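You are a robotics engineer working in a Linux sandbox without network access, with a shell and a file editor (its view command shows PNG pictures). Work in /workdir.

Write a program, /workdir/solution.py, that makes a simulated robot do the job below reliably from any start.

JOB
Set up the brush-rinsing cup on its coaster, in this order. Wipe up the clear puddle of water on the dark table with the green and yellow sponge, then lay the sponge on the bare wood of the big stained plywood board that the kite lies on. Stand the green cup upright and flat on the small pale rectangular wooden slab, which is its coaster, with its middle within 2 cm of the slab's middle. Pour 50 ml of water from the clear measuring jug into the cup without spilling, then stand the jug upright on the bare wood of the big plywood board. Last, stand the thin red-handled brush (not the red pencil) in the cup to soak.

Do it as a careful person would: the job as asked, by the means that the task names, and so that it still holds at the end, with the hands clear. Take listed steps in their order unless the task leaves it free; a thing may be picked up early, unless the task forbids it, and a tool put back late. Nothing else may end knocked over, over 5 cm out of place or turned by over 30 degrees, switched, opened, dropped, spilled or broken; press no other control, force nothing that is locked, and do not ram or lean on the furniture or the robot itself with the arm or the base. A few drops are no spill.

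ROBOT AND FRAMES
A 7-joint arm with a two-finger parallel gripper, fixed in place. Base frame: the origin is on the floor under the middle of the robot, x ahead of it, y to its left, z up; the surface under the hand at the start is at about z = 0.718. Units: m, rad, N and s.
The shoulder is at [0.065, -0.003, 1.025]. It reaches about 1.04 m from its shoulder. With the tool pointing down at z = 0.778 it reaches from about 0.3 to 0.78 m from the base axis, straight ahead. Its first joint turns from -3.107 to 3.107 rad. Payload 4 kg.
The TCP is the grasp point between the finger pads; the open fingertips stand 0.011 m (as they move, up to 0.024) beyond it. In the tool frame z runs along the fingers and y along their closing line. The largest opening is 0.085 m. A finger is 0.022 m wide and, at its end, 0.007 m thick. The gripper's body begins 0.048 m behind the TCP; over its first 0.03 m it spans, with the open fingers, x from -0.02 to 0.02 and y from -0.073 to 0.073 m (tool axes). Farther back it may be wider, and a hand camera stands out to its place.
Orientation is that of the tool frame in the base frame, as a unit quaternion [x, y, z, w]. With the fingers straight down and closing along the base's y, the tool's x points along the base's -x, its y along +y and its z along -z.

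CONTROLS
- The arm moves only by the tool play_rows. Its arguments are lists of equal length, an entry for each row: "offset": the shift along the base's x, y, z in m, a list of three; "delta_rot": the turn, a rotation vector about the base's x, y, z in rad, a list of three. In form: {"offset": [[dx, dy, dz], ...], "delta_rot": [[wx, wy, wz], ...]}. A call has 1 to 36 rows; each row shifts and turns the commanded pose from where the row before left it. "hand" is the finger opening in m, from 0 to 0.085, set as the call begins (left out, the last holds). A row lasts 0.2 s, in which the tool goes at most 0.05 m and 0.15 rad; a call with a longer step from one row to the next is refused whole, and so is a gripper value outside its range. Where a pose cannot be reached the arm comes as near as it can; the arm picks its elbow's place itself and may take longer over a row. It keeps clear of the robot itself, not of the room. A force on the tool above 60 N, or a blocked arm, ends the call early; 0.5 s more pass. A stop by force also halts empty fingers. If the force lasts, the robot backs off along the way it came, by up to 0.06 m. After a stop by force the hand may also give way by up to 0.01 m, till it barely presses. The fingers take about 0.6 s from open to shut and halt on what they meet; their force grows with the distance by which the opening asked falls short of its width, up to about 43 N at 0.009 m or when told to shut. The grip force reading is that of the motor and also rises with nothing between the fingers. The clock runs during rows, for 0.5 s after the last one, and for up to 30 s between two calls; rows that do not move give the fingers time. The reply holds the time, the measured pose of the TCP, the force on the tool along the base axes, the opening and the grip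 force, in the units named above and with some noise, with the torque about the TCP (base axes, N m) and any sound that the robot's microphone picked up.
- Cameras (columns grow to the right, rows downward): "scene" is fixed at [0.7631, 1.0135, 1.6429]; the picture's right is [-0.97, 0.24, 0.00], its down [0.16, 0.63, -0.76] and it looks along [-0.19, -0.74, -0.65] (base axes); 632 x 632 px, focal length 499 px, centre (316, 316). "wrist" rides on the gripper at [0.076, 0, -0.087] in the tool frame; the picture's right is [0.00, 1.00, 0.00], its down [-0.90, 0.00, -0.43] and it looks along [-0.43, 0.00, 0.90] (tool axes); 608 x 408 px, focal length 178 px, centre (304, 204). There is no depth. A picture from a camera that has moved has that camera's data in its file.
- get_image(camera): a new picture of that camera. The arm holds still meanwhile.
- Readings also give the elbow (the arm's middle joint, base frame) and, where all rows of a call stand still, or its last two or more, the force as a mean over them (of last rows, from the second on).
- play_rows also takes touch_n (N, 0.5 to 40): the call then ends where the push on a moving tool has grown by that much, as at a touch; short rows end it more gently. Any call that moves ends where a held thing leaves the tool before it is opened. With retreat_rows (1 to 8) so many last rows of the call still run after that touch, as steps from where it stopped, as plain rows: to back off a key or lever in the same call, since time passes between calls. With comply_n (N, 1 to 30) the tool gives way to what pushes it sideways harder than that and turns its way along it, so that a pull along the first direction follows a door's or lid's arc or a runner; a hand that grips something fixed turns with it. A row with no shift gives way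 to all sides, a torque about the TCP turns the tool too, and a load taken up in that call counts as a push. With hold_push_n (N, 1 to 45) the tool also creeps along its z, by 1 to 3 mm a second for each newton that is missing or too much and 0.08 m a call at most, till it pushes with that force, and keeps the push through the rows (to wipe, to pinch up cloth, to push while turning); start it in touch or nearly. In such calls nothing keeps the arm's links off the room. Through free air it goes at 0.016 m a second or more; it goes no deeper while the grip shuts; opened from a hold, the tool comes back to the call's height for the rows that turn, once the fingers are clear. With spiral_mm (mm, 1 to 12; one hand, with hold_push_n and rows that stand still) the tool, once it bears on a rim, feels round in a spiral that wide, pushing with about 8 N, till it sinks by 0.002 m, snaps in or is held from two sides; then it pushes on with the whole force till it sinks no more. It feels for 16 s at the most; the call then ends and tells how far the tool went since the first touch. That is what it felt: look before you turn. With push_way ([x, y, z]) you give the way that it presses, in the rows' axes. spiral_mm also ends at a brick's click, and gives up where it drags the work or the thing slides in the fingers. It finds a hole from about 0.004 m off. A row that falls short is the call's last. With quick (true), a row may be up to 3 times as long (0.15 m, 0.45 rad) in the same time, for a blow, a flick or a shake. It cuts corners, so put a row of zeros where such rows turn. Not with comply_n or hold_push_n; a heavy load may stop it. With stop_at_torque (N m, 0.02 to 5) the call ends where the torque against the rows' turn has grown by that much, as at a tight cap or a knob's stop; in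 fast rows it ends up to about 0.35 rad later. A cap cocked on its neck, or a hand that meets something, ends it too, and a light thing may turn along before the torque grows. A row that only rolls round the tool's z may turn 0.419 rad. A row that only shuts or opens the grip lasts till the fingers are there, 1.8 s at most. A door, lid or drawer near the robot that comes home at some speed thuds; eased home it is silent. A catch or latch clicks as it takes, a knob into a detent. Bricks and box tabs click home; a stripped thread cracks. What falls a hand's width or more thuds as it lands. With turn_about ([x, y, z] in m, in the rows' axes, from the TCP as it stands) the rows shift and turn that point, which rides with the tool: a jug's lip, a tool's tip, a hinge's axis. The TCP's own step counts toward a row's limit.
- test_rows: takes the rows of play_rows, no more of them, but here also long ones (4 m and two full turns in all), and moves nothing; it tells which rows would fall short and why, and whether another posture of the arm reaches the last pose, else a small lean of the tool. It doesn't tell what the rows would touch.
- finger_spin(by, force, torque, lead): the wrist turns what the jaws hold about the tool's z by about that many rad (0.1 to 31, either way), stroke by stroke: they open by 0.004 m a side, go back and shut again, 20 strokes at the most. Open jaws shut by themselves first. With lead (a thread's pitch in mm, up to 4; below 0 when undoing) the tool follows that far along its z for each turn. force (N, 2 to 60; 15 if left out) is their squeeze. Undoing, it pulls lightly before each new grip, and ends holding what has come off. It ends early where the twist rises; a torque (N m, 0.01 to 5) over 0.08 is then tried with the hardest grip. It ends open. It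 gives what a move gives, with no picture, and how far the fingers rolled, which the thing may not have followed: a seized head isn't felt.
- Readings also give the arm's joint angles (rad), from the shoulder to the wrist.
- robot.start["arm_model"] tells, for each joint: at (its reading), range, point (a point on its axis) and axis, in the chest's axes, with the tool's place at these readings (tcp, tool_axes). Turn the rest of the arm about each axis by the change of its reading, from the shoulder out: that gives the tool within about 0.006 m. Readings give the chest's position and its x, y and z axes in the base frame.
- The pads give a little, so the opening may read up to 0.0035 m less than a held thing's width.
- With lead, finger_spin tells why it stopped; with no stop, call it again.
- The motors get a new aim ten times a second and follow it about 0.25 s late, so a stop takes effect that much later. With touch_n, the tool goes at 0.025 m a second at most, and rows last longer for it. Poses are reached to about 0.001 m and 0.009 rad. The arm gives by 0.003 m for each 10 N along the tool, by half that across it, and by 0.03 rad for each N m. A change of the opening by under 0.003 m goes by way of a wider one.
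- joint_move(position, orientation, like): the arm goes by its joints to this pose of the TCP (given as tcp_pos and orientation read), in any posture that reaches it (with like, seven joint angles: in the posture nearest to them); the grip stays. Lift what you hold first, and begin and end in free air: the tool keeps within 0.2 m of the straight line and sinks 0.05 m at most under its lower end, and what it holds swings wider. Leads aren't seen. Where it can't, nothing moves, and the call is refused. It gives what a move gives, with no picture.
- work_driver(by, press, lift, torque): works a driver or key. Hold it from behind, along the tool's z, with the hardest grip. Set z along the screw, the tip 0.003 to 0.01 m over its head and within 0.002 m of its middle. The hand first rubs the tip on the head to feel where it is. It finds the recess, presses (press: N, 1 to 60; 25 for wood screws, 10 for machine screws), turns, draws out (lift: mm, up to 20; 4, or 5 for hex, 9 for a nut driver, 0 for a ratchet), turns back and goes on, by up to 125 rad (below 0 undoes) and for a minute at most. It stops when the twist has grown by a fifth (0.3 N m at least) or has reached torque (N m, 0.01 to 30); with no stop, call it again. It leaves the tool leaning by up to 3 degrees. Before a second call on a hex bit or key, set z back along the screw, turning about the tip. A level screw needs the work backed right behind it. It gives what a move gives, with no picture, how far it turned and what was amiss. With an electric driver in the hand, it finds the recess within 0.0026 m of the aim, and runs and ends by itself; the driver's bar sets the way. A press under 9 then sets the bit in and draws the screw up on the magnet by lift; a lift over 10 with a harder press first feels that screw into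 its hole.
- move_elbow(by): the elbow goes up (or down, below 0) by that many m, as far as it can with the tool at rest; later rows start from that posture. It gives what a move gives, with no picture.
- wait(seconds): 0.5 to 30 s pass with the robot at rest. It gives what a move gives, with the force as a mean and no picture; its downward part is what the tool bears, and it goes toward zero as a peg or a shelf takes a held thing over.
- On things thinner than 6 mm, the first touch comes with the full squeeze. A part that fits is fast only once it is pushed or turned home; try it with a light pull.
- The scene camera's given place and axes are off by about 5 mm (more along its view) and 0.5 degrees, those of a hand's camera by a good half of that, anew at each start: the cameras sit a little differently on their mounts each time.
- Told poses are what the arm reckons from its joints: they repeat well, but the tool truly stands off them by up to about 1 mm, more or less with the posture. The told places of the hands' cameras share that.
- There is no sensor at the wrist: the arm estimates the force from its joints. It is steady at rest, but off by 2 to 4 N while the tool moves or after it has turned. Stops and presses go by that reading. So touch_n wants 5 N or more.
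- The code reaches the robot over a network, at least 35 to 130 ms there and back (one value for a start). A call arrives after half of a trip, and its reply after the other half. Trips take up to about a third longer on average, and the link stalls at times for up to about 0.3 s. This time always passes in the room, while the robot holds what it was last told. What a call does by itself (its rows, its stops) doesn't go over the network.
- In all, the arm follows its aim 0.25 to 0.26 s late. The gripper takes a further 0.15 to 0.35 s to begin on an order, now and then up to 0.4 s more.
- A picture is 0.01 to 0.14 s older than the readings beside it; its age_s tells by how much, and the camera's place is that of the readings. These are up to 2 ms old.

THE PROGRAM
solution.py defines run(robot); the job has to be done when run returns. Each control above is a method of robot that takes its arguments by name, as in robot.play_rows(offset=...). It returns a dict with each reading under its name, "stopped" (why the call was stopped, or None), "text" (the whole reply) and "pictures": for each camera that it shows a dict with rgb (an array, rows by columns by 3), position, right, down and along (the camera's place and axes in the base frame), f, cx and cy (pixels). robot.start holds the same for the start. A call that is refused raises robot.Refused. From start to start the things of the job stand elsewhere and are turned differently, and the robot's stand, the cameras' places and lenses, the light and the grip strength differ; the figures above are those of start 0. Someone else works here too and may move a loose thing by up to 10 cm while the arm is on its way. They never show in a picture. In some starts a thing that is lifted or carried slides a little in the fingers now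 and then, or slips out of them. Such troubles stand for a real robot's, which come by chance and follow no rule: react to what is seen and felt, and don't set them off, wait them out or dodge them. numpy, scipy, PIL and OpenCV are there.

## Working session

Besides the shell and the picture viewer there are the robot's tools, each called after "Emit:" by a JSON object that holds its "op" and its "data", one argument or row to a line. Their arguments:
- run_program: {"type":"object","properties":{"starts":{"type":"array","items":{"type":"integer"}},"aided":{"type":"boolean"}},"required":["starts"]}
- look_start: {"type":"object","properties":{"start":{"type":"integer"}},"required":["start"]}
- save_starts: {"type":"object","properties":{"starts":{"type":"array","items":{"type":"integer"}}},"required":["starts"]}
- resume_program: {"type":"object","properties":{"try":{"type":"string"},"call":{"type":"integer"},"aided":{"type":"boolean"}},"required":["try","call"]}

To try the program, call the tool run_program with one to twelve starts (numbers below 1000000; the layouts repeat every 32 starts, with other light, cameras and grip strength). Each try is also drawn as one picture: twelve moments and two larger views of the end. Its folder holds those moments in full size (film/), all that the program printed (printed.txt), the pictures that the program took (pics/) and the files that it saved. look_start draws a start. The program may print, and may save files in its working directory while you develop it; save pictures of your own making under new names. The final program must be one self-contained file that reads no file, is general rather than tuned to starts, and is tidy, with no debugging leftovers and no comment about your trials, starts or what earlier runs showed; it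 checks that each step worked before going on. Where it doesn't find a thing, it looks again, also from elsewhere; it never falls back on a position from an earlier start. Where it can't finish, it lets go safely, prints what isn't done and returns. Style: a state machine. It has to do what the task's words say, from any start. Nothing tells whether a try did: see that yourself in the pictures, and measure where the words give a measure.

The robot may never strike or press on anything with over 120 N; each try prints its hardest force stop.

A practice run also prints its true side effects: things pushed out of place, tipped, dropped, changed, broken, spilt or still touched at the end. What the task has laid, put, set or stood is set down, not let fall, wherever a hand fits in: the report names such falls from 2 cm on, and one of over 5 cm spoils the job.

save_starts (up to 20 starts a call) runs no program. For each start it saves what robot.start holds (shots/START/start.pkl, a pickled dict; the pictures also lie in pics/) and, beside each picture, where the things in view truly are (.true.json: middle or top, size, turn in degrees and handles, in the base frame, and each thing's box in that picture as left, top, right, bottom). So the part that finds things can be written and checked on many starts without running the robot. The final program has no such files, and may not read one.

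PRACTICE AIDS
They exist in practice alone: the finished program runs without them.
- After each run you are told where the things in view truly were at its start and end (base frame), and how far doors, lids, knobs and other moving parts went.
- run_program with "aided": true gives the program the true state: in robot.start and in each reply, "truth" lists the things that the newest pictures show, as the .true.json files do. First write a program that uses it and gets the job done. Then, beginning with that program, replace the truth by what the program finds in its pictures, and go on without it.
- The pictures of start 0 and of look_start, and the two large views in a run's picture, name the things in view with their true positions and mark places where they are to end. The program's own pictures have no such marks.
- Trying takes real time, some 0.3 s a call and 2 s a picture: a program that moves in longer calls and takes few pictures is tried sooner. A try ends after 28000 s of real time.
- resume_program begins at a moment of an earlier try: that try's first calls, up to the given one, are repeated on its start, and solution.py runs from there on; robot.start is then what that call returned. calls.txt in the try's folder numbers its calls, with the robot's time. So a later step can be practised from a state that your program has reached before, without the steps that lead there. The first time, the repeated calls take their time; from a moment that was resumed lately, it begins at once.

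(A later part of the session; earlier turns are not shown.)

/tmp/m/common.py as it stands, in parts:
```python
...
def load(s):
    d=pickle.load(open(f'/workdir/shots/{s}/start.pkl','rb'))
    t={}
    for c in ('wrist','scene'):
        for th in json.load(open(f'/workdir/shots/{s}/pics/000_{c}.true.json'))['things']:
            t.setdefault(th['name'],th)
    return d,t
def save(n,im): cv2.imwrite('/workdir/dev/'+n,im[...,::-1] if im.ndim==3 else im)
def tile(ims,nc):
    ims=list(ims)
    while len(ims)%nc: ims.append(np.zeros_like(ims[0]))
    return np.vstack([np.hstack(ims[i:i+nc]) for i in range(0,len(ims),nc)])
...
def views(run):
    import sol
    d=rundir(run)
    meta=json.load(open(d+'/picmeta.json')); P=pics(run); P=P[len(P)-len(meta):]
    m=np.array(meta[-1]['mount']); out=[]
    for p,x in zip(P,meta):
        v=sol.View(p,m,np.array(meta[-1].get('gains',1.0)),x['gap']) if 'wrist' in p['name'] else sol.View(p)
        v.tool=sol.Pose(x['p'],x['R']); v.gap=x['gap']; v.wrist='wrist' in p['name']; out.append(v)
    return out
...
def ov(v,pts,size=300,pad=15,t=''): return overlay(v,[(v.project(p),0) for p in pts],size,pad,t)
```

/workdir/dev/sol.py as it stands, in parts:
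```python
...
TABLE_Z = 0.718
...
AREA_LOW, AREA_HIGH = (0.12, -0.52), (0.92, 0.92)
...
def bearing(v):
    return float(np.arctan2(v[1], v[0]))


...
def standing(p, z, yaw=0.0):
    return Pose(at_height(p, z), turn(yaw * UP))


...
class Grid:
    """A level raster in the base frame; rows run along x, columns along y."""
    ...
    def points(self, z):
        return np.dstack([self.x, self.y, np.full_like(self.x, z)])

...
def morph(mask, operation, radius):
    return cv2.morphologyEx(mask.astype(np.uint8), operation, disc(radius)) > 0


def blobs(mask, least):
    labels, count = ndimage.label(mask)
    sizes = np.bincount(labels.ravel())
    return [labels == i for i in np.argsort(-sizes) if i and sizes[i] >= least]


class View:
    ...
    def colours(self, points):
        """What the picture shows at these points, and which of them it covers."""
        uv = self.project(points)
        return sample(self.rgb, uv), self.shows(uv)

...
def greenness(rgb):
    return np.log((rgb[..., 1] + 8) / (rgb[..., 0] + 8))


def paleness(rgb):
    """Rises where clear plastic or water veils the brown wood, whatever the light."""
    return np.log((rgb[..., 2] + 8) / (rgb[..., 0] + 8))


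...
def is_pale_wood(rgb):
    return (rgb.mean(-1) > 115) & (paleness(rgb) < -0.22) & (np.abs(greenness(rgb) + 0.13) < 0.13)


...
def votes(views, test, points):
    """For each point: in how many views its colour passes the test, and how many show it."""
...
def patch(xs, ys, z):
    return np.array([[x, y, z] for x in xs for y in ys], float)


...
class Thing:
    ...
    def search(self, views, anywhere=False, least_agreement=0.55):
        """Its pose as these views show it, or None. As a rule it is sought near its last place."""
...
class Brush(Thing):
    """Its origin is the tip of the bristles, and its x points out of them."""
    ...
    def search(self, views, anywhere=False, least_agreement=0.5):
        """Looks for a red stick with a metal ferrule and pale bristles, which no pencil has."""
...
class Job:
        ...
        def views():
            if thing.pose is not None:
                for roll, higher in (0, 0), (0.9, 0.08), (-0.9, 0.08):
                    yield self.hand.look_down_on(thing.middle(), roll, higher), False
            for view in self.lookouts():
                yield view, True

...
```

```bash
cd /workdir/dev; sed -n 1,360p parts/60_job.py
```

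```text
# ---------------------------------------------------------------- plans

def rim_grip(degrees_from_spout, camera_side, height, lean=0.0):
    """A pinch on the jug's wall. Held by its narrow handle, the jug twists in a weak grip."""
    return (standing([0, 0], 0, np.radians(degrees_from_spout))
            @ Pose([0.0497, 0, 0], turn([0, 0.06, 0]))
            @ Pose([0, 0, height], tool_axes(camera_side * np.pi / 2, lean)))


SPONGE_GRIPS = [(abs(lean) + 2 * abs(cant),
                 Pose([0, 0, Sponge.HEIGHT + 0.001], tool_axes(yaw, lean) @ turn([cant, 0, 0])))
                for yaw in (0, np.pi) for lean in (0, 0.2, -0.2, 0.4, -0.4)
                for cant in (0, 0.15, -0.15)]
RIM_GRIPS = [rim_grip(place, side, 0.135, lean) for lean in (0, 0.35, -0.35) for side in (1, -1)
             for place in (-135, -100, -65, 65, 100, 135)]
POURING_GRIPS = [(0, rim_grip(-150 * side, side, 0.118)) for side in (1, -1)]
SOAKING_GRIPS = [(5 * abs(back - 0.13) + 0.5 * (0.45 - lean),
                  Pose([-back, 0, -0.003], tool_axes(0, lean)) @ Pose(-PAD_CORNER))
                 for back in (0.115, 0.13, 0.145) for lean in (0.45, 0.25, 0.05)]
SHIFTING_GRIPS = [(5 * abs(back - 0.11) + abs(lean),
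                   Pose([-back, 0, -0.003], tool_axes(yaw, lean))
                   @ Pose(-PAD_CORNER * [np.sign(lean), 1, 1]))
                  for back in np.arange(0.05, 0.165, 0.015) for yaw in (0, np.pi)
                  for lean in (0, 0.25, -0.25, 0.5, -0.5)]
STAND_OFF = Pose([0, 0, -0.075])
ALL_ROUND = np.radians(np.arange(-180, 180, 10))


def plan_grasp(hand, thing, grips, opening, pose=None, dearest=np.inf):
    """Of (cost, grip) pairs, the tool's pose for the one that suits best; or None."""
    options = []
    for cost, grip in grips:
        grasp = (pose or thing.pose) @ grip
        ready = grasp @ STAND_OFF
        descent = [ready.raised_to(z) for z in np.arange(hand.OVER_ALL, ready.p[2], -0.06)]
        options.append((cost + 0.03 * hand.arm.pose.gap_to(grasp)[1],
                        [grasp, grasp.shifted(0.04 * UP), grasp.shifted(0.1 * UP), ready, *descent]))
    poses = hand.easiest(options, hand.spheres(opening), thing, dearest=dearest)
    return poses and poses[0]


def plan_setting(hand, spot, z, yaws):
    """The tool's pose that has the held thing upright at a spot, turned as suits best."""
    options = []
    for yaw in yaws:
        goal = hand.carrying(standing(spot, z, yaw))
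        options.append((0.1 * hand.arm.pose.gap_to(goal)[1],
                        [goal.shifted(0.1 * UP), goal.shifted(0.04 * UP), goal, goal @ STAND_OFF]))
    poses = hand.easiest(options, hand.spheres(WIDEST))
    if poses is None:
        raise Trouble(f"the hand can't set the {hand.held.name} down there")
    return poses[2]


def free_places(hand, ground, thing, yaws, near=None):
    """Poses on the bare table with room for a thing, the nearest first."""
    obstacles, middle = hand.obstacles(thing), thing.shape.mean(0)
    near = thing.middle() if near is None else near
    for shift in sorted(patch(*[np.arange(-0.24, 0.25, 0.04)] * 2, 0), key=np.linalg.norm):
        for yaw in yaws:
            pose = standing(near + shift - turn(yaw * UP) @ middle,
                            TABLE_Z - thing.shape[:, 2].min(), yaw)
            points = pose(thing.surface)
            if (ground.grid.read(ground.table, points).min() > 0.5
                    and obstacles.query(points)[0].min() > 0.02):
                yield pose


def plan_jug_turn(hand, ground, jug):
    """A grip on the rim, and the poses through which the jug goes till it is easy to take."""
    def passage(target, swing):
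        start = jug.pose.shifted(0.035 * UP)
        there = Pose(target.p + 0.035 * UP, start.R)
        slide = np.linspace(0, 1, int(apart(start.p, there.p) / 0.03) + 2)
        return ([start.toward(there, share) for share in slide]
                + [there @ Pose([0, 0, 0], turn(angle * UP))
                   for angle in np.linspace(0, swing, int(abs(swing) / 0.25) + 2)])

    pivot, outward = hand.kinematics.pivot, hand.outward(jug.pose.p)
    handy = pivot + np.clip(apart(jug.pose.p, pivot), 0.5, 0.62) * heading(outward)
    yaws = sorted(outward + np.array([-0.7, 0, 0.7]), key=lambda yaw: abs(wrap(yaw - jug.pose.yaw)))
    for dearest in (0.5, 1.5):
        for target in itertools.islice(free_places(hand, ground, jug, yaws, handy), 30):
            if not plan_grasp(hand, jug, POURING_GRIPS, 0.035, target, dearest=0.4):
                continue
            short = wrap(target.yaw - jug.pose.yaw)
            for swing in (short, short - np.copysign(2 * np.pi, short)):
                way = passage(target, swing)
                if hand.obstacles(jug).query([pose(jug.surface) for pose in way[1:]])[0].min() < 0.01:
                    continue
                options = [(0.2 * abs(grip.R[2, 0]),
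                            [jug.pose @ grip @ STAND_OFF] + [p @ grip for p in [jug.pose, *way, target]]
                            + [target @ grip @ STAND_OFF]) for grip in RIM_GRIPS]
                poses = hand.easiest(options, hand.spheres(0.035), jug, dearest=dearest)
                if poses:
                    return jug.pose.inverse() @ poses[1], way + [target]
    raise Trouble("there is no way to turn the jug")


def plan_strokes(hand, slab, wet, margin):
    """Tool poses that lead the held sponge over these wet places, past the things round them."""
    sponge, obstacles = hand.held, hand.obstacles(slab)
    grid = Grid(wet.min(0) - 0.045, wet.max(0) + 0.045, 0.004)
    centres = grid.points(TABLE_Z).reshape(-1, 3)
    outline = rectangle(Sponge.LENGTH, Sponge.WIDTH, 0)
    wet = wet[::len(wet) // 300 + 1]
    scored = []
    for yaw in ALL_ROUND:
        flat = standing([0, 0], 0, yaw)
        tool = hand.carrying(flat)
        joints = hand.kinematics.solve(tool.shifted(centres.mean(0)))
        if joints is None:
            continue
        spheres = hand.spheres(hand.arm.gap, sponge, hand.hold)
        free = centres[slab.distance(centres[:, None] + flat(outline)).min(1) > margin]
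        distance = obstacles.query(free[:, None] + tool(spheres[:, :3]), distance_upper_bound=0.07)[0]
        free = free[(distance - spheres[:, 3]).min(1) > 0.003]
        if len(free):
            local = np.abs((wet - free[:, None, :2]) @ flat.R[:2, :2])
            depth = np.minimum(([Sponge.LENGTH / 2, Sponge.WIDTH / 2] - local).min(-1), 0.012)
            merit = (100 * depth.max(0).mean() + 20 * depth.max(0).min()
                     - 0.02 * hand.arm.pose.gap_to(tool)[1] - 0.3 * hand.kinematics.strain(joints[None]))
            scored.append((merit, (tool, free, depth)))
    if not scored:
        raise Trouble("the sponge can't get at the water")
    tool, free, depth = best_of(scored)
    DBG("strokes", round(np.degrees(tool.yaw)), depth.max(0).min().round(4))
    return [tool.shifted(p) for p in round_trip(free, depth >= depth.max(0) - 0.002, wet.mean(0))]


def round_trip(places, covers, middle):
    """A tour through neighbouring places, from the middle out and back, that covers all."""
    stops, left = [], np.ones(covers.shape[1], bool)
    while left.any():
        stops.append(np.argmax(covers[:, left].sum(1) - np.hypot(*(places[:, :2] - middle).T)))
        left &= ~covers[stops[-1]]
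    tree, home = cKDTree(places), places[stops[0]]
    ring = sorted(stops[1:], key=lambda stop: bearing(places[stop] - home))
    links, tour = tree.sparse_distance_matrix(tree, 0.0095).tocsr(), stops[:1]
    for stop in [*ring, *ring[:1], *tree.query(home + circle(0.008, 0, 4))[1], stops[0]]:
        onward = csgraph.dijkstra(links, indices=stop, return_predecessors=True)[1]
        while onward[tour[-1]] >= 0:
            tour.append(onward[tour[-1]])
    return places[tour]


class Pouring:
    """The jug's poses at the cup, from upright to pouring, on the side that suits the arm."""

    RESTING, READY, STEEPEST = np.radians([22, 58, 86])
    TILTS = np.radians([0, 22, 40, 55, 70, 90])
    LIP_SETBACKS = [0.07, 0.04, 0.02, 0.009, 0.006, 0.006]
    LIP_HEIGHTS = [0.125, 0.135, 0.08, 0.042, 0.02, 0.014]

    def __init__(self, hand, cup):
        self.hand, self.cup = hand, cup
        options = []
        for self.yaw in ALL_ROUND:
            poses = [self.at(tilt) for tilt in np.linspace(0, self.STEEPEST, 7)]
            options.append((0.05 * hand.arm.pose.gap_to(poses[0])[1]
                            + 0.2 * apart(hand.arm.pose.p, poses[0].p), poses))
        poses = hand.easiest(options, hand.spheres(hand.arm.gap, hand.held, hand.hold), cup)
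        if poses is None:
            raise Trouble("the arm can't tip the jug over the cup")
        self.yaw = (poses[0] @ hand.hold).yaw
        DBG("pouring", np.degrees(self.yaw).round())

    def at(self, tilt):
        R = turn(self.yaw * UP) @ turn([0, tilt, 0])
        lip = (self.cup.pose.p + (Cup.HEIGHT + np.interp(tilt, self.TILTS, self.LIP_HEIGHTS)) * UP
               - np.interp(tilt, self.TILTS, self.LIP_SETBACKS) * heading(self.yaw))
        return self.hand.carrying(Pose(lip - R @ Jug.LIP, R))

    def tip_to(self, tilt, spin=0.22):
        arm = self.hand.arm
        tilts = np.linspace((arm.pose @ self.hand.hold).tilt, tilt, 9)[1:]
        arm.move([self.at(step) for step in tilts], speed=0.07, spin=spin)


# ---------------------------------------------------------------- the job

class State(enum.Enum):
    SURVEY = "look the table over"
    TAKE_SPONGE = "take the sponge"
    WIPE = "wipe up the puddle"
    LAY_SPONGE = "lay the sponge on the board"
    TAKE_CUP = "take the cup"
    STAND_CUP = "stand the cup on its coaster"
    TAKE_JUG = "take the jug"
    TURN_JUG = "bring the jug within easy reach"
    POUR = "pour 50 ml into the cup"
    STAND_JUG = "stand the jug on the board"
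    TAKE_BRUSH = "take the brush"
    SHIFT_BRUSH = "lay the brush where it is at hand"
    SOAK_BRUSH = "stand the brush in the cup"
    INSPECT = "look the work over"
    PUT_BACK = "put down what the hand holds"
    RECOVER = "get clear"
    GIVE_UP = "let go safely"
    END = "end"


class Job:
    """The state machine. Each state is a method of that name, which returns the next state."""

    DOSE, ML_PER_RAD = 50.0, np.degrees(15.0)
    FIRST_TILT, TILT_DOUBT = np.radians([70, 1.5])
    MOST_VISITS = 8
    LOOKOUTS = [(0.36, 0.50, 0.4, 0.2), (0.33, 0.22, 0.0, 0.15), (0.33, -0.10, 0.0, 0.15),
                (0.50, 0.40, 0.6, 0.3), (0.57, 0.12, 0.0, 0.3)]

    def __init__(self, robot):
        self.arm = Arm(robot)
        self.slab, self.jug, self.brush = Slab(), Jug(), Brush()
        self.cup, self.sponge = Cup(self.slab), Sponge(self.slab)
        self.things = [self.slab, self.cup, self.jug, self.sponge, self.brush]
        self.hand, self.ground = Hand(self.arm, self.things), Ground()
        self.steps = {State.WIPE: (self.sponge, State.TAKE_SPONGE),
                      State.LAY_SPONGE: (self.sponge, State.TAKE_SPONGE),
                      State.STAND_CUP: (self.cup, State.TAKE_CUP),
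                      State.POUR: (self.jug, State.TAKE_JUG),
                      State.STAND_JUG: (self.jug, State.TAKE_JUG),
                      State.SOAK_BRUSH: (self.brush, State.TAKE_BRUSH)}
        self.done, self.visits = set(), collections.Counter()
        self.puddle, self.passes, self.doubted_place = None, 0, np.zeros(3)
        self.first_content, self.last_tilt = None, None

    def run(self):
        state = State.SURVEY
        while state is not State.END:
            self.visits[state] += 1
            if self.visits[state] > self.MOST_VISITS:
                state = State.GIVE_UP
            DBG("==", state.name, self.arm.reading["t"])
            try:
                state = getattr(self, state.name.lower())()
            except (Trouble, self.arm.robot.Refused) as trouble:
                print(f"Could not {state.value}: {trouble}")
                state = State.END if state is State.GIVE_UP else State.RECOVER
        undone = [step.value for step in self.steps if step not in self.done]
        print("Not done: " + "; ".join(undone) if undone else "The job is done.")

    def next_state(self):
        if self.puddle is None:
            return State.SURVEY
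        for step, (thing, taking) in self.steps.items():
            if step not in self.done:
                if self.hand.held is thing:
                    return step
                return State.PUT_BACK if self.hand.held else taking
        return State.INSPECT

    def finish(self, step, holds=True):
        """Notes whether a step's result holds, and goes on with the first one that doesn't."""
        (self.done.add if holds else self.done.discard)(step)
        return self.next_state()

    # ------------------------------------------------------------ looking

    def search(self, thing, views, **options):
        spared = [self.slab, self.brush] if thing is self.slab else self.things
        return thing.search([self.hand.unblocked(view, *spared) for view in views], **options)

    def sight(self, thing, *views, anywhere=False):
        """Notes where these views show a thing. Tells whether they do."""
        pose = self.search(thing, views, anywhere=anywhere)
        thing.pose = pose or thing.pose
        return pose is not None

    def notice_moves(self, view):
        """Follows the things that someone has moved, as far as this view shows them well."""
        for thing in self.hand.others():
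            if view.covers(thing.body()) > 0.3:
                pose = self.search(thing, [view], least_agreement=0.7)
                if pose and view.covers(pose(thing.shape)) > 0.9 and apart(pose.p, thing.pose.p) > 0.015:
                    print(f"The {thing.name} is no longer where it was.")
                    thing.pose = pose

    def has_moved(self, thing, view):
        """Whether a last look casts doubt on a thing's place. No place is doubted twice."""
        if thing.seems_unmoved(view) or apart(thing.pose.p, self.doubted_place) < 0.004:
            return False
        self.doubted_place = thing.pose.p
        return True

    def lookouts(self):
        """Pictures from all over the table, from other places each time round."""
        wander = self.visits[State.RECOVER]
        for x, y, yaw, lean in self.LOOKOUTS:
            shift = 0.03 * min(wander, 1) * heading(2.4 * wander)
            self.hand.travel(Pose([x, y, TABLE_Z + 0.32] + shift,
                                  tool_axes(yaw + 0.3 * np.sin(2 * wander), lean)))
            yield self.arm.look()

    def locate(self, thing):
        """Finds a thing anew: from above its last place, from higher up, then from all over."""
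        def views():
            if thing.pose is not None:
                for roll, higher in (0, 0), (0.9, 0.08), (-0.9, 0.08):
                    yield self.hand.look_down_on(thing.middle(), roll, higher), False
            for view in self.lookouts():
                yield view, True

        expected = thing.pose
        for view, anywhere in views():
            self.notice_moves(view)
            if self.sight(thing, view, anywhere=anywhere):
                if not anywhere and apart(thing.pose.p, expected.p) < 0.04:
                    return view
                view = self.hand.look_down_on(thing.middle())
                if self.sight(thing, view):
                    return view
        raise Trouble(f"the {thing.name} is not to be found")

    def survey(self):
        self.arm.gains = np.ones(3)
        views = list(self.lookouts())
        self.arm.gains = colour_gains(views)
        for view in views:
            view.rgb *= self.arm.gains.astype(np.float32)
        for thing in self.slab, self.cup:
            if not any(self.sight(thing, view) for view in views):
                raise Trouble(f"the {thing.name} is not to be found")
        between = (self.slab.pose.p + self.cup.pose.p) / 2
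        close_views = [self.hand.look_down_on(between, roll, -0.045) for roll in (-2.0, -0.5, 1.2)]
        self.arm.mount = fit_mount(views + close_views, [self.slab, self.cup])
        for thing in self.things:
            if not self.sight(thing, *views, *close_views) and thing is not self.brush:
                self.locate(thing)
        for view in views:
            self.ground.map_board(self.hand.unblocked(view))
        self.ground.board_spot([])
        views += close_views
        clear_views = [self.hand.unblocked(view) for view in views]
        puddles = find_water(clear_views, Grid(AREA_LOW, AREA_HIGH, 0.002), 0.0018)
        if not puddles:
            raise Trouble("the puddle is not to be found")
        self.puddle = puddles[0]
        DBG("puddle", len(self.puddle), self.puddle.mean(0))
        self.ground.map_table(views, clear_views, self.puddle)
        return self.next_state()

    # ------------------------------------------------------------ taking and setting down

    def close_in(self, thing, grips, opening):
        """Brings the open fingers before a thing, and starts over if it is moved meanwhile.

        Returns the tool's pose for the grip.
        """
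        def plan():
            grasp = plan_grasp(self.hand, thing, grips, opening)
            if grasp is None:
                raise Trouble(f"the hand can't get at the {thing.name}")
            return grasp

        grasp, confirmed = plan(), False
        for _ in range(4):
            self.hand.approach(grasp @ STAND_OFF, opening)
            in_sight = self.sight(thing, self.arm.look()) or confirmed
```

```bash
cd /workdir/dev; sed -n 361,700p parts/60_job.py
```

```text
            if not in_sight:
                self.locate(thing)
            planned, grasp = grasp, plan()
            distance, angle = planned.gap_to(grasp)
            confirmed = distance < 0.012 and angle < 0.2
            if in_sight and confirmed:
                self.arm.move([grasp @ Pose([0, 0, -0.045])], speed=0.08)
                self.make_sure_of(thing, grasp)
                return grasp
        raise Trouble(f"the {thing.name} does not stay in one place")

    def make_sure_of(self, thing, grasp):
        if self.has_moved(thing, self.arm.look()):
            self.arm.move([grasp @ STAND_OFF], speed=0.06)
            raise Trouble(f"the {thing.name} is no longer before the fingers")

    def enclose(self, thing, grasp):
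        if not self.arm.follow([grasp], speed=0.025, touch_n=8):
            self.arm.move([grasp @ STAND_OFF], speed=0.06)
            raise Trouble("the fingers met something")
        self.make_sure_of(thing, grasp)

    def set_down(self, goal, opening, tolerance=0.02):
        """Lowers the held thing until it rests, and lets go if that is where it should rest."""
        if self.hand.touch_down(goal) > tolerance:
            self.hand.lift(0.04)
            raise Trouble(f"the {self.hand.held.name} came to bear too high up")
        self.arm.play([self.arm.pose.shifted(0.001 * UP)])
        self.hand.let_go(opening, 0.075)

    def put_back(self):
        hand, thing, place = self.hand, self.hand.held, self.hand.taken_at
        if hand.obstacles(self.slab).query(place(thing.surface))[0].min() < 0.005:
            place = next(free_places(hand, self.ground, thing, [place.yaw]), place)
        for _ in range(2):
            above = hand.carrying(place).shifted(0.07 * UP)
            hand.go(above, above.p[2])
            with contextlib.suppress(Trouble):
                hand.check_hold()
        hand.touch_down(hand.carrying(place), leeway=0.03)
        hand.let_go(min(self.arm.gap + 0.03, WIDEST), 0.075)
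        for thing in self.slab, self.cup:
            self.locate(thing)
        return self.next_state()

    def recover(self):
        hand = self.hand
        self.arm.wait(0.5)
        if hand.held and hand.feels_load():
            return State.PUT_BACK
        if hand.held:
            print(f"The {hand.held.name} has left the fingers.")
        if hand.held or self.arm.pose.p[2] < Hand.OVER_ALL:
            hand.let_go(min(self.arm.gap + 0.025, WIDEST), 0.04)
        return self.next_state()

    def give_up(self):
        if self.hand.held and self.hand.feels_load():
            self.put_back()
        self.hand.let_go(min(self.arm.gap + 0.025, WIDEST), 0.04)
        self.hand.rise()
        return State.END

    # ------------------------------------------------------------ sponge

    def take_sponge(self):
        self.locate(self.sponge)
        self.enclose(self.sponge, self.close_in(self.sponge, SPONGE_GRIPS, WIDEST))
        self.hand.shut_on(self.sponge, 0.74 * Sponge.WIDTH, (0.65 * Sponge.WIDTH, Sponge.WIDTH))
        self.hand.lift(0.035)
        self.hand.check_hold()
        return self.next_state()

    def water_left(self):
        """The places of the puddle that two new pictures show wet, and their area."""
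        hand, middle = self.hand, self.puddle.mean(0)
        points = np.c_[self.puddle, np.full(len(self.puddle), TABLE_Z)][::10]
        views = []
        for _ in range(2):
            views.append(hand.look_at(points, self.arm.pose.R, self.skimming_height(),
                                      [self.slab], views[0] if views else None))
            hand.check_hold(views[-1])
            self.notice_moves(views[-1])
        grid = Grid.around(middle, 0.12, 0.001)
        patches = find_water([hand.unblocked(view) for view in views], grid, 1e-5)
        near = [p for p in patches if cKDTree(self.puddle).query(p.mean(0))[0] < 0.035]
        DBG("water", [(len(p), p.mean(0).round(3).tolist()) for p in near])
        wet = np.vstack(near + [np.empty((0, 2))])
        return wet, len(wet) * grid.step ** 2

    def skimming_height(self):
        """The tool's height that has the held thing a little above the table."""
        return self.hand.carrying(standing([0, 0], TABLE_Z + 0.035)).p[2]

    def wipe(self):
        wet, area = self.water_left()
        if self.passes and area < (0.4e-4 if self.passes < 4 else 3e-4):
            return self.finish(State.WIPE)
        if not self.passes:
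            wet = np.vstack([wet, self.puddle])
        strokes = plan_strokes(self.hand, self.slab, wet, 0.001 - 0.002 * min(self.passes, 3))
        self.hand.go(strokes[0].shifted(0.025 * UP), self.skimming_height())
        height = self.hand.touch_down(strokes[0])
        self.arm.wait(1.5)
        self.arm.move([pose.shifted(height * UP) for pose in strokes], speed=0.025)
        self.passes += 1
        self.hand.lift(0.035)
        return State.WIPE

    def lay_sponge(self):
        hand, ground, sponge = self.hand, self.ground, self.sponge

        def choose():
            taken = [(thing.middle(), 0.09) for thing in hand.others()]
            if State.STAND_JUG not in self.done:
                taken.append((ground.board_spot([]), 0.1))
            spot = ground.board_spot(taken)
            return spot, plan_setting(hand, spot, BOARD_Z, ALL_ROUND)

        spot, goal = choose()
        view = hand.look_at(circle(0.055, 0) + at_height(spot, BOARD_Z), goal.R,
                            self.skimming_height() + 0.01)
        hand.check_hold(view)
        ground.map_board(hand.unblocked(view))
        spot, goal = choose()
        hand.go(goal.shifted(0.025 * UP), self.skimming_height() + 0.01)
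        self.set_down(goal, WIDEST)
        self.locate(sponge)
        return self.finish(State.LAY_SPONGE, ground.is_on_board(sponge))

    # ------------------------------------------------------------ cup

    def take_cup(self):
        self.locate(self.slab)
        self.locate(self.cup)
        sideways = wrap(2 * bearing(self.cup.pose.p - self.slab.pose.p) - np.pi) / 2
        grips = [(0.1 * abs(wrap(yaw - sideways)), Pose([0, 0, Cup.HEIGHT - 0.018], tool_axes(yaw)))
                 for yaw in ALL_ROUND]
        self.enclose(self.cup, self.close_in(self.cup, grips, WIDEST))
        self.hand.shut_on(self.cup, 0.069, (0.072, 0.082))
        self.hand.lift(0.03)
        self.hand.check_hold()
        return self.next_state()

    def stand_cup(self):
        hand, slab, level = self.hand, self.slab, TABLE_Z + Slab.HEIGHT
        top = slab.pose(rectangle(0.9 * Slab.LENGTH, 0.9 * Slab.WIDTH, Slab.HEIGHT))
        goal = plan_setting(hand, slab.pose.p, level, ALL_ROUND)
        hand.go(goal.shifted(0.022 * UP), self.skimming_height())
        view = self.arm.look()
        hand.check_hold(view)
        if not slab.looks_right([hand.unblocked(view, slab)], slab.pose):
            wider = top + 0.6 * (top - top.mean(0))
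            if not self.sight(slab, hand.look_at(wider, goal.R, self.skimming_height(), self.things)):
                raise Trouble("the slab is not where it was")
            if apart(slab.pose.p, top.mean(0)) > 0.005:
                return State.STAND_CUP
        goal = hand.carrying(standing(slab.pose.p, level, (self.arm.pose @ hand.hold).yaw))
        hand.go(goal.shifted(0.022 * UP), self.skimming_height())
        self.set_down(goal, WIDEST)
        return self.finish(State.STAND_CUP, self.cup_is_centred(self.locate(self.cup), 0.012))

    def cup_is_centred(self, view, within=0.018):
        self.sight(self.slab, view)
        DBG("cup off centre", apart(self.cup.pose.p, self.slab.pose.p))
        return apart(self.cup.pose.p, self.slab.pose.p) < within

    # ------------------------------------------------------------ jug

    def take_jug(self):
        self.locate(self.jug)
        if not plan_grasp(self.hand, self.jug, POURING_GRIPS, 0.035, dearest=0.75):
            return State.TURN_JUG
        self.enclose(self.jug, self.close_in(self.jug, POURING_GRIPS, 0.035))
        self.hand.shut_on(self.jug, 0.0, (0.002, 0.012))
        self.hand.lift(0.03)
        self.hand.check_hold()
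        return self.next_state()

    def turn_jug(self):
        hand, planned_for = self.hand, self.jug.pose
        grip, way = plan_jug_turn(hand, self.ground, self.jug)
        grasp = self.close_in(self.jug, [(0, grip)], 0.035)
        if apart(self.jug.pose.p, planned_for.p) > 0.012:
            self.arm.move([grasp @ STAND_OFF])
            return State.TAKE_JUG
        self.enclose(self.jug, grasp)
        hand.shut_on(self.jug, 0.0, (-0.002, 0.009))
        hand.lift(0.035)
        self.arm.move([hand.carrying(pose) for pose in way[1:-1]], speed=0.09, spin=0.5)
        self.set_down(hand.carrying(way[-1]), 0.035)
        return State.TAKE_JUG

    def pour(self):
        """Tips the jug a little further each time, and reads the cup's level in between."""
        hand, cup = self.hand, self.cup
        pouring = Pouring(hand, cup)
        hand.go(pouring.at(0), pouring.at(0).p[2])
        hand.check_hold()
        for count in range(14):
            pouring.tip_to(Pouring.RESTING)
            self.arm.wait(1.0)
            view = self.arm.look()
            if (hand.check_hold(view) or count == 0) and self.last_tilt:
                self.last_tilt -= self.TILT_DOUBT
            if not self.sight(cup, view):
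                raise Trouble("the cup is not where it was")
            if not self.cup_is_centred(view):
                return self.finish(State.STAND_CUP, False)
            content = cup.content(view)
            if self.last_tilt is None:
                self.first_content = content
            missing = self.DOSE - (content - self.first_content)
            DBG("CONTENT", round(content, 1), "missing", round(missing, 1), "after", self.last_tilt and np.degrees(self.last_tilt).round(2))
            if missing < 3:
                print(f"Poured {self.DOSE - missing:.0f} ml.")
                pouring.tip_to(0)
                return self.finish(State.POUR)
            self.pour_once(pouring, self.FIRST_TILT if self.last_tilt is None
                           else self.last_tilt + min(missing, 25) / self.ML_PER_RAD)
        raise Trouble("the water in the cup does not rise as it should")

    def pour_once(self, pouring, tilt):
        """Tips the jug this far and back, unless the cup has been moved from under its lip."""
        pouring.tip_to(Pouring.READY)
        if not self.has_moved(self.cup, self.arm.look()):
            self.last_tilt = min(tilt, Pouring.STEEPEST)
            try:
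                pouring.tip_to(self.last_tilt, spin=0.06)
                self.arm.wait(3.0)
            finally:
                pouring.tip_to(Pouring.READY, spin=0.12)
            self.arm.wait(1.0)

    def stand_jug(self):
        hand, jug = self.hand, self.jug

        def choose():
            return self.ground.board_spot([(thing.middle(), 0.07) for thing in hand.others()])

        spot = choose()
        goal = plan_setting(hand, spot, BOARD_Z, hand.outward(spot) + np.linspace(-0.6, 0.6, 7))
        hand.go(goal.shifted(0.035 * UP), goal.p[2] + 0.07)
        view = self.arm.look()
        self.notice_moves(view)
        if hand.check_hold(view) or apart(choose(), spot) > 0.015:
            return State.STAND_JUG
        self.set_down(goal, 0.035)
        self.locate(jug)
        return self.finish(State.STAND_JUG, self.ground.is_on_board(jug))

    # ------------------------------------------------------------ brush

    def pinch_brush(self, grips):
        grasp = self.close_in(self.brush, grips, 0.024)
        self.arm.move([grasp.shifted(0.02 * UP)], speed=0.08)
        self.hand.touch_down(grasp)
        self.arm.play([self.arm.pose.shifted(0.0012 * UP)])
        self.make_sure_of(self.brush, grasp)
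        self.hand.shut_on(self.brush, 0.0, (0.003, 0.011))
        self.hand.lift(0.03)

    def take_brush(self):
        if not self.cup_is_centred(self.locate(self.cup)):
            return self.finish(State.STAND_CUP, False)
        self.locate(self.brush)
        if not plan_grasp(self.hand, self.brush, SOAKING_GRIPS, 0.024, dearest=1.0):
            return State.SHIFT_BRUSH
        self.pinch_brush(SOAKING_GRIPS)
        self.hand.check_hold()
        return self.next_state()

    def shift_brush(self):
        hand, brush = self.hand, self.brush
        self.pinch_brush(SHIFTING_GRIPS)
        yaws = brush.pose.yaw + np.radians([0, 45, -45, 90, -90, 135, -135, 180])
        for place in free_places(hand, self.ground, brush, yaws):
            goal = hand.carrying(place)
            if (plan_grasp(hand, brush, SOAKING_GRIPS, 0.024, place, dearest=0.6)
                    and hand.easiest([(0, [goal @ STAND_OFF, goal])], hand.spheres(0.024), dearest=1.0)
                    and hand.way_to(goal.shifted(0.025 * UP), self.arm.pose.p[2])):
                hand.go(goal.shifted(0.025 * UP), self.arm.pose.p[2])
                self.set_down(goal, 0.024)
                return State.TAKE_BRUSH
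        raise Trouble("no place on the table is free for the brush")

    def soak_brush(self):
        hand, cup = self.hand, self.cup

        def inside(yaw):
            """The tool's pose with the brush leaning in the cup much as it will rest there."""
            tip = cup.pose.p + 0.015 * heading(yaw) + (Cup.FLOOR + 0.004) * UP
            return hand.carrying(Pose(tip, turn(yaw * UP) @ turn([0, np.radians(63), 0])))

        clear = (Cup.HEIGHT + 0.025) * UP
        options = [(0.05 * self.arm.pose.gap_to(goal)[1], [goal.shifted(clear), goal, goal @ STAND_OFF])
                   for goal in map(inside, ALL_ROUND)]
        poses = hand.easiest(options, hand.spheres(0.03), cup)
        if poses is None:
            raise Trouble("the hand can't get to the cup")
        yaw = (poses[1] @ hand.hold).yaw
        hand.go(poses[0], self.arm.pose.p[2])
        view = self.arm.look()
        hand.check_hold(view)
        if self.has_moved(cup, hand.unblocked(view, *self.things)):
            raise Trouble("the cup is not where it was")
        goal = inside(yaw)
        self.arm.move([goal.shifted(clear)], speed=0.05)
        self.arm.follow([goal], speed=0.025, touch_n=8)
        if (self.arm.pose.p[2] > goal.p[2] + 0.015
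                or self.has_moved(cup, hand.unblocked(self.arm.look(), *self.things))):
            hand.lift(0.1)
            raise Trouble("the brush did not get into the cup")
        self.arm.grip(0.012)
        hand.let_go(0.03, 0.075)
        return self.finish(State.SOAK_BRUSH)

    def inspect(self):
        hand, cup = self.hand, self.cup
        views = [hand.look_down_on(cup.pose.p + 0.07 * side * heading(hand.outward(cup.pose.p) + 1.57))
                 for side in (1, -1)]
        if not self.sight(cup, *views):
            views = [self.locate(cup)]
        self.finish(State.STAND_CUP, self.cup_is_centred(views[0]))
        self.finish(State.SOAK_BRUSH, self.brush.stands_in(cup, views))
        for step, thing in (State.STAND_JUG, self.jug), (State.LAY_SPONGE, self.sponge):
            self.locate(thing)
            self.finish(step, self.ground.is_on_board(thing))
        state = self.next_state()
        return State.END if state is State.INSPECT else state


def run(robot):
    Job(robot).run()
```

```bash
cd /workdir/dev; grep -n "brush\|pic [45]" ../runs/013_start2/log.txt | sed -n 1,80p | cut -c1-140 | tail -50; cat > b1.py <<'E'
from common import *
import sol
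V=views((13,2))
b=sol.Brush()
ims=[]
for i in [49,50,51,52,53,55,56,57]:
    v=V[i]
    p=b.search([V[57]],anywhere=True)
    ims.append(ov(v,[p(b.BRISTLES),p(b.FERRULE)],300,25,i))
save('a.png',tile(ims,4))
E
python b1.py | tail -3
```

```text
242:   pic 42
250:   pic 43
259:   pic 44
268:   pic 45
273:   pic 46
280:   pic 47
287:   pic 48
295:   pic 49
300:brush 0.93 0.136 [ 0.4939 -0.0592  0.7215]
301:brush 0.0 0.136 [0.3814 0.12   0.7215]
303:   pic 50
304:brush 0.07 0.132 [ 0.4976 -0.0569  0.7215]
305:brush 0.0 0.132 [0.3854 0.1187 0.7215]
308:   pic 51
311:brush 0.4 0.135 [ 0.4974 -0.0575  0.7215]
312:brush 0.0 0.135 [0.3838 0.1206 0.7215]
313:brush 0.47 0.136 [ 0.4976 -0.0579  0.7215]
314:brush 0.0 0.136 [0.3838 0.1205 0.7215]
317:   pic 52
320:brush 0.0 0.13 [ 0.4973 -0.0561  0.7215]
321:brush 0.0 0.13 [0.386  0.1176 0.7215]
322:brush 0.0 0.132 [ 0.4974 -0.0566  0.7215]
323:brush 0.0 0.132 [0.3857 0.1183 0.7215]
326:   pic 53
330:brush 0.0 0.134 [0.7416 0.7363 0.7215]
331:brush 0.07 0.134 [0.5318 0.7432 0.7215]
333:   pic 54
337:PRINT Could not take the brush: the brush is not to be found
342:   pic 55
346:brush 0.0 0.135 [ 0.4986 -0.0572  0.7215]
347:brush 0.0 0.135 [0.3843 0.1205 0.7215]
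352:   pic 56
355:brush 0.07 0.133 [ 0.4979 -0.0571  0.7215]
356:brush 0.0 0.133 [0.3857 0.1189 0.7215]
357:brush 0.07 0.133 [ 0.4979 -0.0571  0.7215]
358:brush 0.0 0.133 [0.3857 0.1189 0.7215]
361:   pic 57
365:brush 1.0 0.132 [ 0.4979 -0.0566  0.7215]
366:brush 0.0 0.132 [0.3857 0.1189 0.7215]
367:brush 1.0 0.132 [ 0.4979 -0.0566  0.7215]
368:brush 0.0 0.132 [0.3857 0.1189 0.7215]
373:   pic 58
374:brush 1.0 0.137 [ 0.4992 -0.0584  0.7215]
375:brush 0.0 0.137 [0.384  0.1202 0.7215]
378:   pic 59
379:brush unmoved 1.0 0.0
385:brush unmoved 1.0 0.0
389:brush in hand 0.0015 0.96 74
394:brush in hand -0.0005 0.99 60
412:brush stands 1.0
brush 1.0 0.132 [ 0.4978 -0.0564  0.7215]
brush 0.0 0.132 [0.386  0.1186 0.7215]
best of [1.0]
```

View /workdir/dev/a.png

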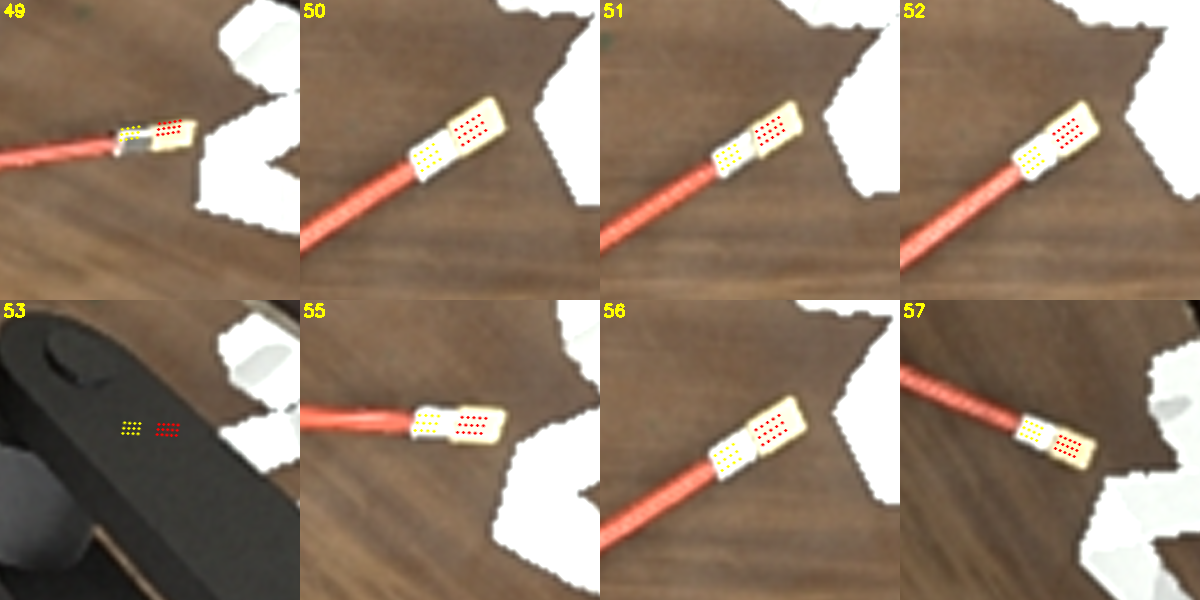

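```bash
cd /workdir/dev; cat > b2.py <<'E'
from common import *
import sol,glob,re,sys
from sol import *
sol.DBG=lambda *a:0
b=sol.Brush()
rows=[]
for d in sorted(glob.glob('/workdir/runs/01[23]_*')):
    r,s=map(int,re.findall(r'(\d+)_start(\d+)',d)[0])
    if not os.path.exists(d+'/picmeta.json'): continue
    V=views((r,s))
    for i,v in enumerate(V):
        if not v.wrist or v.gap<0.02: continue
        grid=Grid(AREA_LOW,AREA_HIGH,0.0015); level=TABLE_Z+.0035
        passed,shown=votes([v],is_red,grid.points(level))
        for blob in blobs(morph(passed>0.4*shown,cv2.MORPH_CLOSE,3),120):
            places=grid.places(blob); middle=places.mean(0)
            axes=np.linalg.svd(places-middle,full_matrices=False)[2]
            along,across=axes@(places-middle).T
            if not 0.07<np.ptp(along)<0.15 or across.std()>0.004: continue
            for way,end in (axes[0],along.max()),(-axes[0],-along.min()):
                pose=standing(middle+(end+b.HEAD)*way,level,bearing(way))
                B,sb=v.colours(pose(b.BRISTLES)); F,sf=v.colours(pose(b.FERRULE))
                S,ss=v.colours(pose(patch(np.linspace(-.033,-.003,6),[-.012,.012],0)))
                rows.append((r,s,i,pose.p,pose.yaw,np.ptp(along),B,sb,F,sf,S,ss,ov(v,[pose(b.BRISTLES),pose(b.FERRULE)],100,15,'')))
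pickle.dump(rows,open('b2.pkl','wb')); print(len(rows))
E
time python b2.py
```

```text
494
real	0m33.724s
user	0m31.481s
sys	0m1.576s
```

```bash
cd /workdir/dev; cat > b3.py <<'E'
from common import *
from sol import *
rows=pickle.load(open('b2.pkl','rb'))
def is_bristle(rgb): return (rgb.mean(-1)>115)&(paleness(rgb)<-0.08)&(np.abs(greenness(rgb)+0.1)<0.16)
out=[]
for r,s,i,p,yaw,L,B,sb,F,sf,S,ss,im in rows:
    if sb.sum()==0 or sf.sum()==0: continue
    old=is_pale_wood(B)[sb].mean()*(paleness(F)>-0.3)[sf].mean()
    new=is_bristle(B)[sb].mean()*(paleness(F)>-0.3)[sf].mean()
    br=(B.mean(-1)>115)[sb].mean()*(paleness(F)>-0.3)[sf].mean()
    out.append((br,new,old,r,s,i,np.median(B[sb],0).round(),np.median(F[sf],0).round(),im))
out.sort(key=lambda o:-o[0])
print(len(out),sum(o[2]>0.5 for o in out),sum(o[1]>0.5 for o in out),sum(o[0]>0.5 for o in out))
sel=[o for o in out if o[2]<0.75 and o[0]>0.05]
for o in sel: print(np.round(o[:3],2),o[3:8])
ims=[]
for o in sel[:60]:
    im=o[-1].copy(); cv2.putText(im,'%.1f %.1f'%(o[1],o[2]),(2,12),0,0.4,(255,255,0),1); ims.append(im)
save('a.png',tile(ims,12))
E
python b3.py
```

```text
429 151 184 189
[1.  1.  0.5] (12, 19, 6, array([217., 207., 169.], dtype=float32), array([257., 264., 269.], dtype=float32))
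[1.   1.   0.73] (12, 19, 19, array([263., 255., 208.], dtype=float32), array([238., 243., 244.], dtype=float32))
[1.  1.  0.6] (12, 7, 2, array([269., 262., 212.], dtype=float32), array([269., 274., 278.], dtype=float32))
[1.  1.  0.6] (12, 7, 4, array([208., 194., 155.], dtype=float32), array([184., 178., 172.], dtype=float32))
[1. 1. 0.] (12, 7, 8, array([270., 272., 218.], dtype=float32), array([270., 277., 283.], dtype=float32))
[1.  1.  0.6] (12, 7, 17, array([212., 199., 163.], dtype=float32), array([192., 188., 185.], dtype=float32))
[1.   1.   0.73] (12, 7, 46, array([233., 223., 180.], dtype=float32), array([208., 204., 199.], dtype=float32))
[1.   1.   0.47] (12, 8, 2, array([253., 246., 203.], dtype=float32), array([263., 266., 268.], dtype=float32))
[1.  1.  0.6] (12, 8, 6, array([265., 258., 209.], dtype=float32), array([197., 196., 186.], dtype=float32))
[1.   1.   0.54] (13, 10, 7, array([229., 217., 185.], dtype=float32), array([227., 219., 216.], dtype=float32))
[1.  1.  0.6] (13, 10, 20, array([238., 230., 185.], dtype=float32), array([241., 235., 232.], dtype=float32))
[1.  1.  0.6] (13, 10, 31, array([224., 219., 179.], dtype=float32), array([207., 184., 182.], dtype=float32))
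[1.   1.   0.47] (13, 11, 20, array([250., 243., 200.], dtype=float32), array([257., 263., 267.], dtype=float32))
[1.   1.   0.67] (13, 11, 27, array([224., 213., 177.], dtype=float32), array([235., 238., 239.], dtype=float32))
[1. 1. 0.] (13, 2, 2, array([236., 237., 190.], dtype=float32), array([236., 241., 239.], dtype=float32))
[1.   1.   0.07] (13, 2, 6, array([236., 240., 192.], dtype=float32), array([222., 226., 221.], dtype=float32))
[1. 1. 0.] (13, 2, 7, array([236., 241., 201.], dtype=float32), array([218., 214., 209.], dtype=float32))
[1.   1.   0.73] (13, 2, 8, array([236., 234., 186.], dtype=float32), array([236., 241., 240.], dtype=float32))
[1. 1. 0.] (13, 2, 19, array([236., 234., 191.], dtype=float32), array([236., 240., 238.], dtype=float32))
[1.   1.   0.27] (13, 2, 20, array([236., 236., 193.], dtype=float32), array([206., 207., 203.], dtype=float32))
[1. 1. 0.] (13, 2, 26, array([236., 241., 203.], dtype=float32), array([236., 241., 240.], dtype=float32))
[1.   1.   0.13] (13, 2, 50, array([236., 236., 189.], dtype=float32), array([236., 241., 240.], dtype=float32))
[1.   1.   0.47] (13, 2, 51, array([235., 236., 187.], dtype=float32), array([214., 214., 208.], dtype=float32))
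[1. 1. 0.] (13, 2, 52, array([236., 241., 196.], dtype=float32), array([236., 241., 240.], dtype=float32))
[1. 1. 0.] (13, 2, 55, array([236., 239., 194.], dtype=float32), array([236., 241., 240.], dtype=float32))
[1.   1.   0.07] (13, 2, 56, array([236., 236., 189.], dtype=float32), array([236., 241., 240.], dtype=float32))
[1.  1.  0.6] (13, 4, 1, array([260., 251., 205.], dtype=float32), array([231., 236., 233.], dtype=float32))
[1.   1.   0.73] (13, 4, 7, array([230., 220., 177.], dtype=float32), array([227., 229., 229.], dtype=float32))
[1.   1.   0.67] (13, 4, 19, array([235., 229., 186.], dtype=float32), array([236., 244., 244.], dtype=float32))
[1.  1.  0.4] (13, 4, 26, array([246., 240., 196.], dtype=float32), array([251., 261., 263.], dtype=float32))
[1.  1.  0.2] (13, 4, 36, array([230., 222., 185.], dtype=float32), array([222., 222., 222.], dtype=float32))
[1.   1.   0.33] (13, 4, 45, array([238., 232., 194.], dtype=float32), array([229., 231., 230.], dtype=float32))
[1. 1. 0.] (13, 4, 48, array([268., 270., 220.], dtype=float32), array([267., 276., 276.], dtype=float32))
[1.   1.   0.07] (13, 45, 22, array([233., 227., 191.], dtype=float32), array([246., 249., 257.], dtype=float32))
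[1.  1.  0.4] (13, 45, 33, array([264., 257., 210.], dtype=float32), array([251., 258., 258.], dtype=float32))
[1. 1. 0.] (13, 45, 34, array([239., 233., 194.], dtype=float32), array([254., 258., 266.], dtype=float32))
[1. 1. 0.] (13, 45, 35, array([233., 228., 192.], dtype=float32), array([242., 248., 255.], dtype=float32))
[1. 1. 0.] (13, 45, 36, array([232., 227., 192.], dtype=float32), array([239., 246., 252.], dtype=float32))
[1. 1. 0.] (13, 45, 37, array([222., 217., 180.], dtype=float32), array([234., 240., 246.], dtype=float32))
[1.   1.   0.09] (13, 45, 39, array([257., 249., 209.], dtype=float32), array([271., 278., 286.], dtype=float32))
[1.   1.   0.73] (13, 45, 44, array([243., 234., 192.], dtype=float32), array([261., 268., 277.], dtype=float32))
[1.   1.   0.53] (13, 45, 48, array([244., 235., 193.], dtype=float32), array([239., 241., 240.], dtype=float32))
[1. 1. 0.] (13, 45, 49, array([262., 254., 213.], dtype=float32), array([274., 283., 289.], dtype=float32))
[1. 1. 0.] (13, 45, 50, array([246., 242., 204.], dtype=float32), array([256., 262., 269.], dtype=float32))
[1. 1. 0.] (13, 45, 51, array([248., 244., 205.], dtype=float32), array([257., 264., 271.], dtype=float32))
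[1. 1. 0.] (13, 45, 52, array([250., 243., 203.], dtype=float32), array([259., 267., 274.], dtype=float32))
[1. 1. 0.] (13, 45, 54, array([247., 240., 200.], dtype=float32), array([263., 268., 276.], dtype=float32))
[1.  0.8 0.4] (13, 6, 18, array([239., 226., 190.], dtype=float32), array([261., 252., 249.], dtype=float32))
[0.73 0.18 0.06] (13, 10, 30, array([187., 122., 113.], dtype=float32), array([177., 168., 154.], dtype=float32))
[0.73 0.73 0.47] (13, 11, 31, array([214., 203., 168.], dtype=float32), array([221., 208., 205.], dtype=float32))
[0.67 0.   0.  ] (13, 10, 29, array([164., 114., 101.], dtype=float32), array([166., 157., 144.], dtype=float32))
[0.53 0.07 0.07] (13, 10, 3, array([149., 113.,  94.], dtype=float32), array([199., 185., 177.], dtype=float32))
[0.53 0.   0.  ] (13, 10, 28, array([163., 113., 101.], dtype=float32), array([170., 158., 153.], dtype=float32))
[0.53 0.   0.  ] (13, 6, 36, array([161., 114., 102.], dtype=float32), array([219., 213., 206.], dtype=float32))
[0.4 0.  0. ] (13, 11, 28, array([120.,  87.,  71.], dtype=float32), array([166., 155., 145.], dtype=float32))
[0.4 0.  0. ] (13, 11, 29, array([125.,  92.,  77.], dtype=float32), array([197., 186., 174.], dtype=float32))
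[0.4 0.  0. ] (13, 6, 3, array([130.,  95.,  74.], dtype=float32), array([225., 218., 208.], dtype=float32))
[0.4 0.  0. ] (13, 6, 45, array([135.,  96.,  78.], dtype=float32), array([221., 210., 200.], dtype=float32))
[0.35 0.05 0.  ] (13, 11, 30, array([136.,  95.,  81.], dtype=float32), array([209., 188., 175.], dtype=float32))
[0.33 0.07 0.07] (13, 2, 3, array([103.,  80.,  61.], dtype=float32), array([193., 182., 173.], dtype=float32))
[0.33 0.   0.  ] (13, 4, 37, array([114.,  84.,  69.], dtype=float32), array([211., 200., 196.], dtype=float32))
[0.33 0.07 0.07] (13, 6, 37, array([124.,  97.,  75.], dtype=float32), array([236., 231., 223.], dtype=float32))
[0.27 0.07 0.07] (13, 2, 53, array([102.,  78.,  59.], dtype=float32), array([191., 185., 174.], dtype=float32))
[0.27 0.   0.  ] (13, 4, 3, array([110.,  81.,  64.], dtype=float32), array([204., 193., 185.], dtype=float32))
[0.2 0.  0. ] (13, 11, 3, array([113.,  90.,  69.], dtype=float32), array([209., 195., 186.], dtype=float32))
[0.18 0.   0.  ] (12, 19, 3, array([106.,  84.,  64.], dtype=float32), array([211., 204., 200.], dtype=float32))
[0.18 0.06 0.06] (12, 8, 3, array([93., 72., 55.], dtype=float32), array([195., 182., 175.], dtype=float32))
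[0.18 0.12 0.12] (13, 45, 3, array([99., 78., 59.], dtype=float32), array([206., 191., 187.], dtype=float32))
[0.12 0.   0.  ] (12, 19, 33, array([92., 71., 55.], dtype=float32), array([202., 183., 179.], dtype=float32))
[0.06 0.   0.  ] (13, 2, 64, array([84., 92., 88.], dtype=float32), array([ 88., 100.,  97.], dtype=float32))
[0.06 0.   0.  ] (13, 45, 69, array([88., 98., 97.], dtype=float32), array([ 96., 110., 108.], dtype=float32))
```

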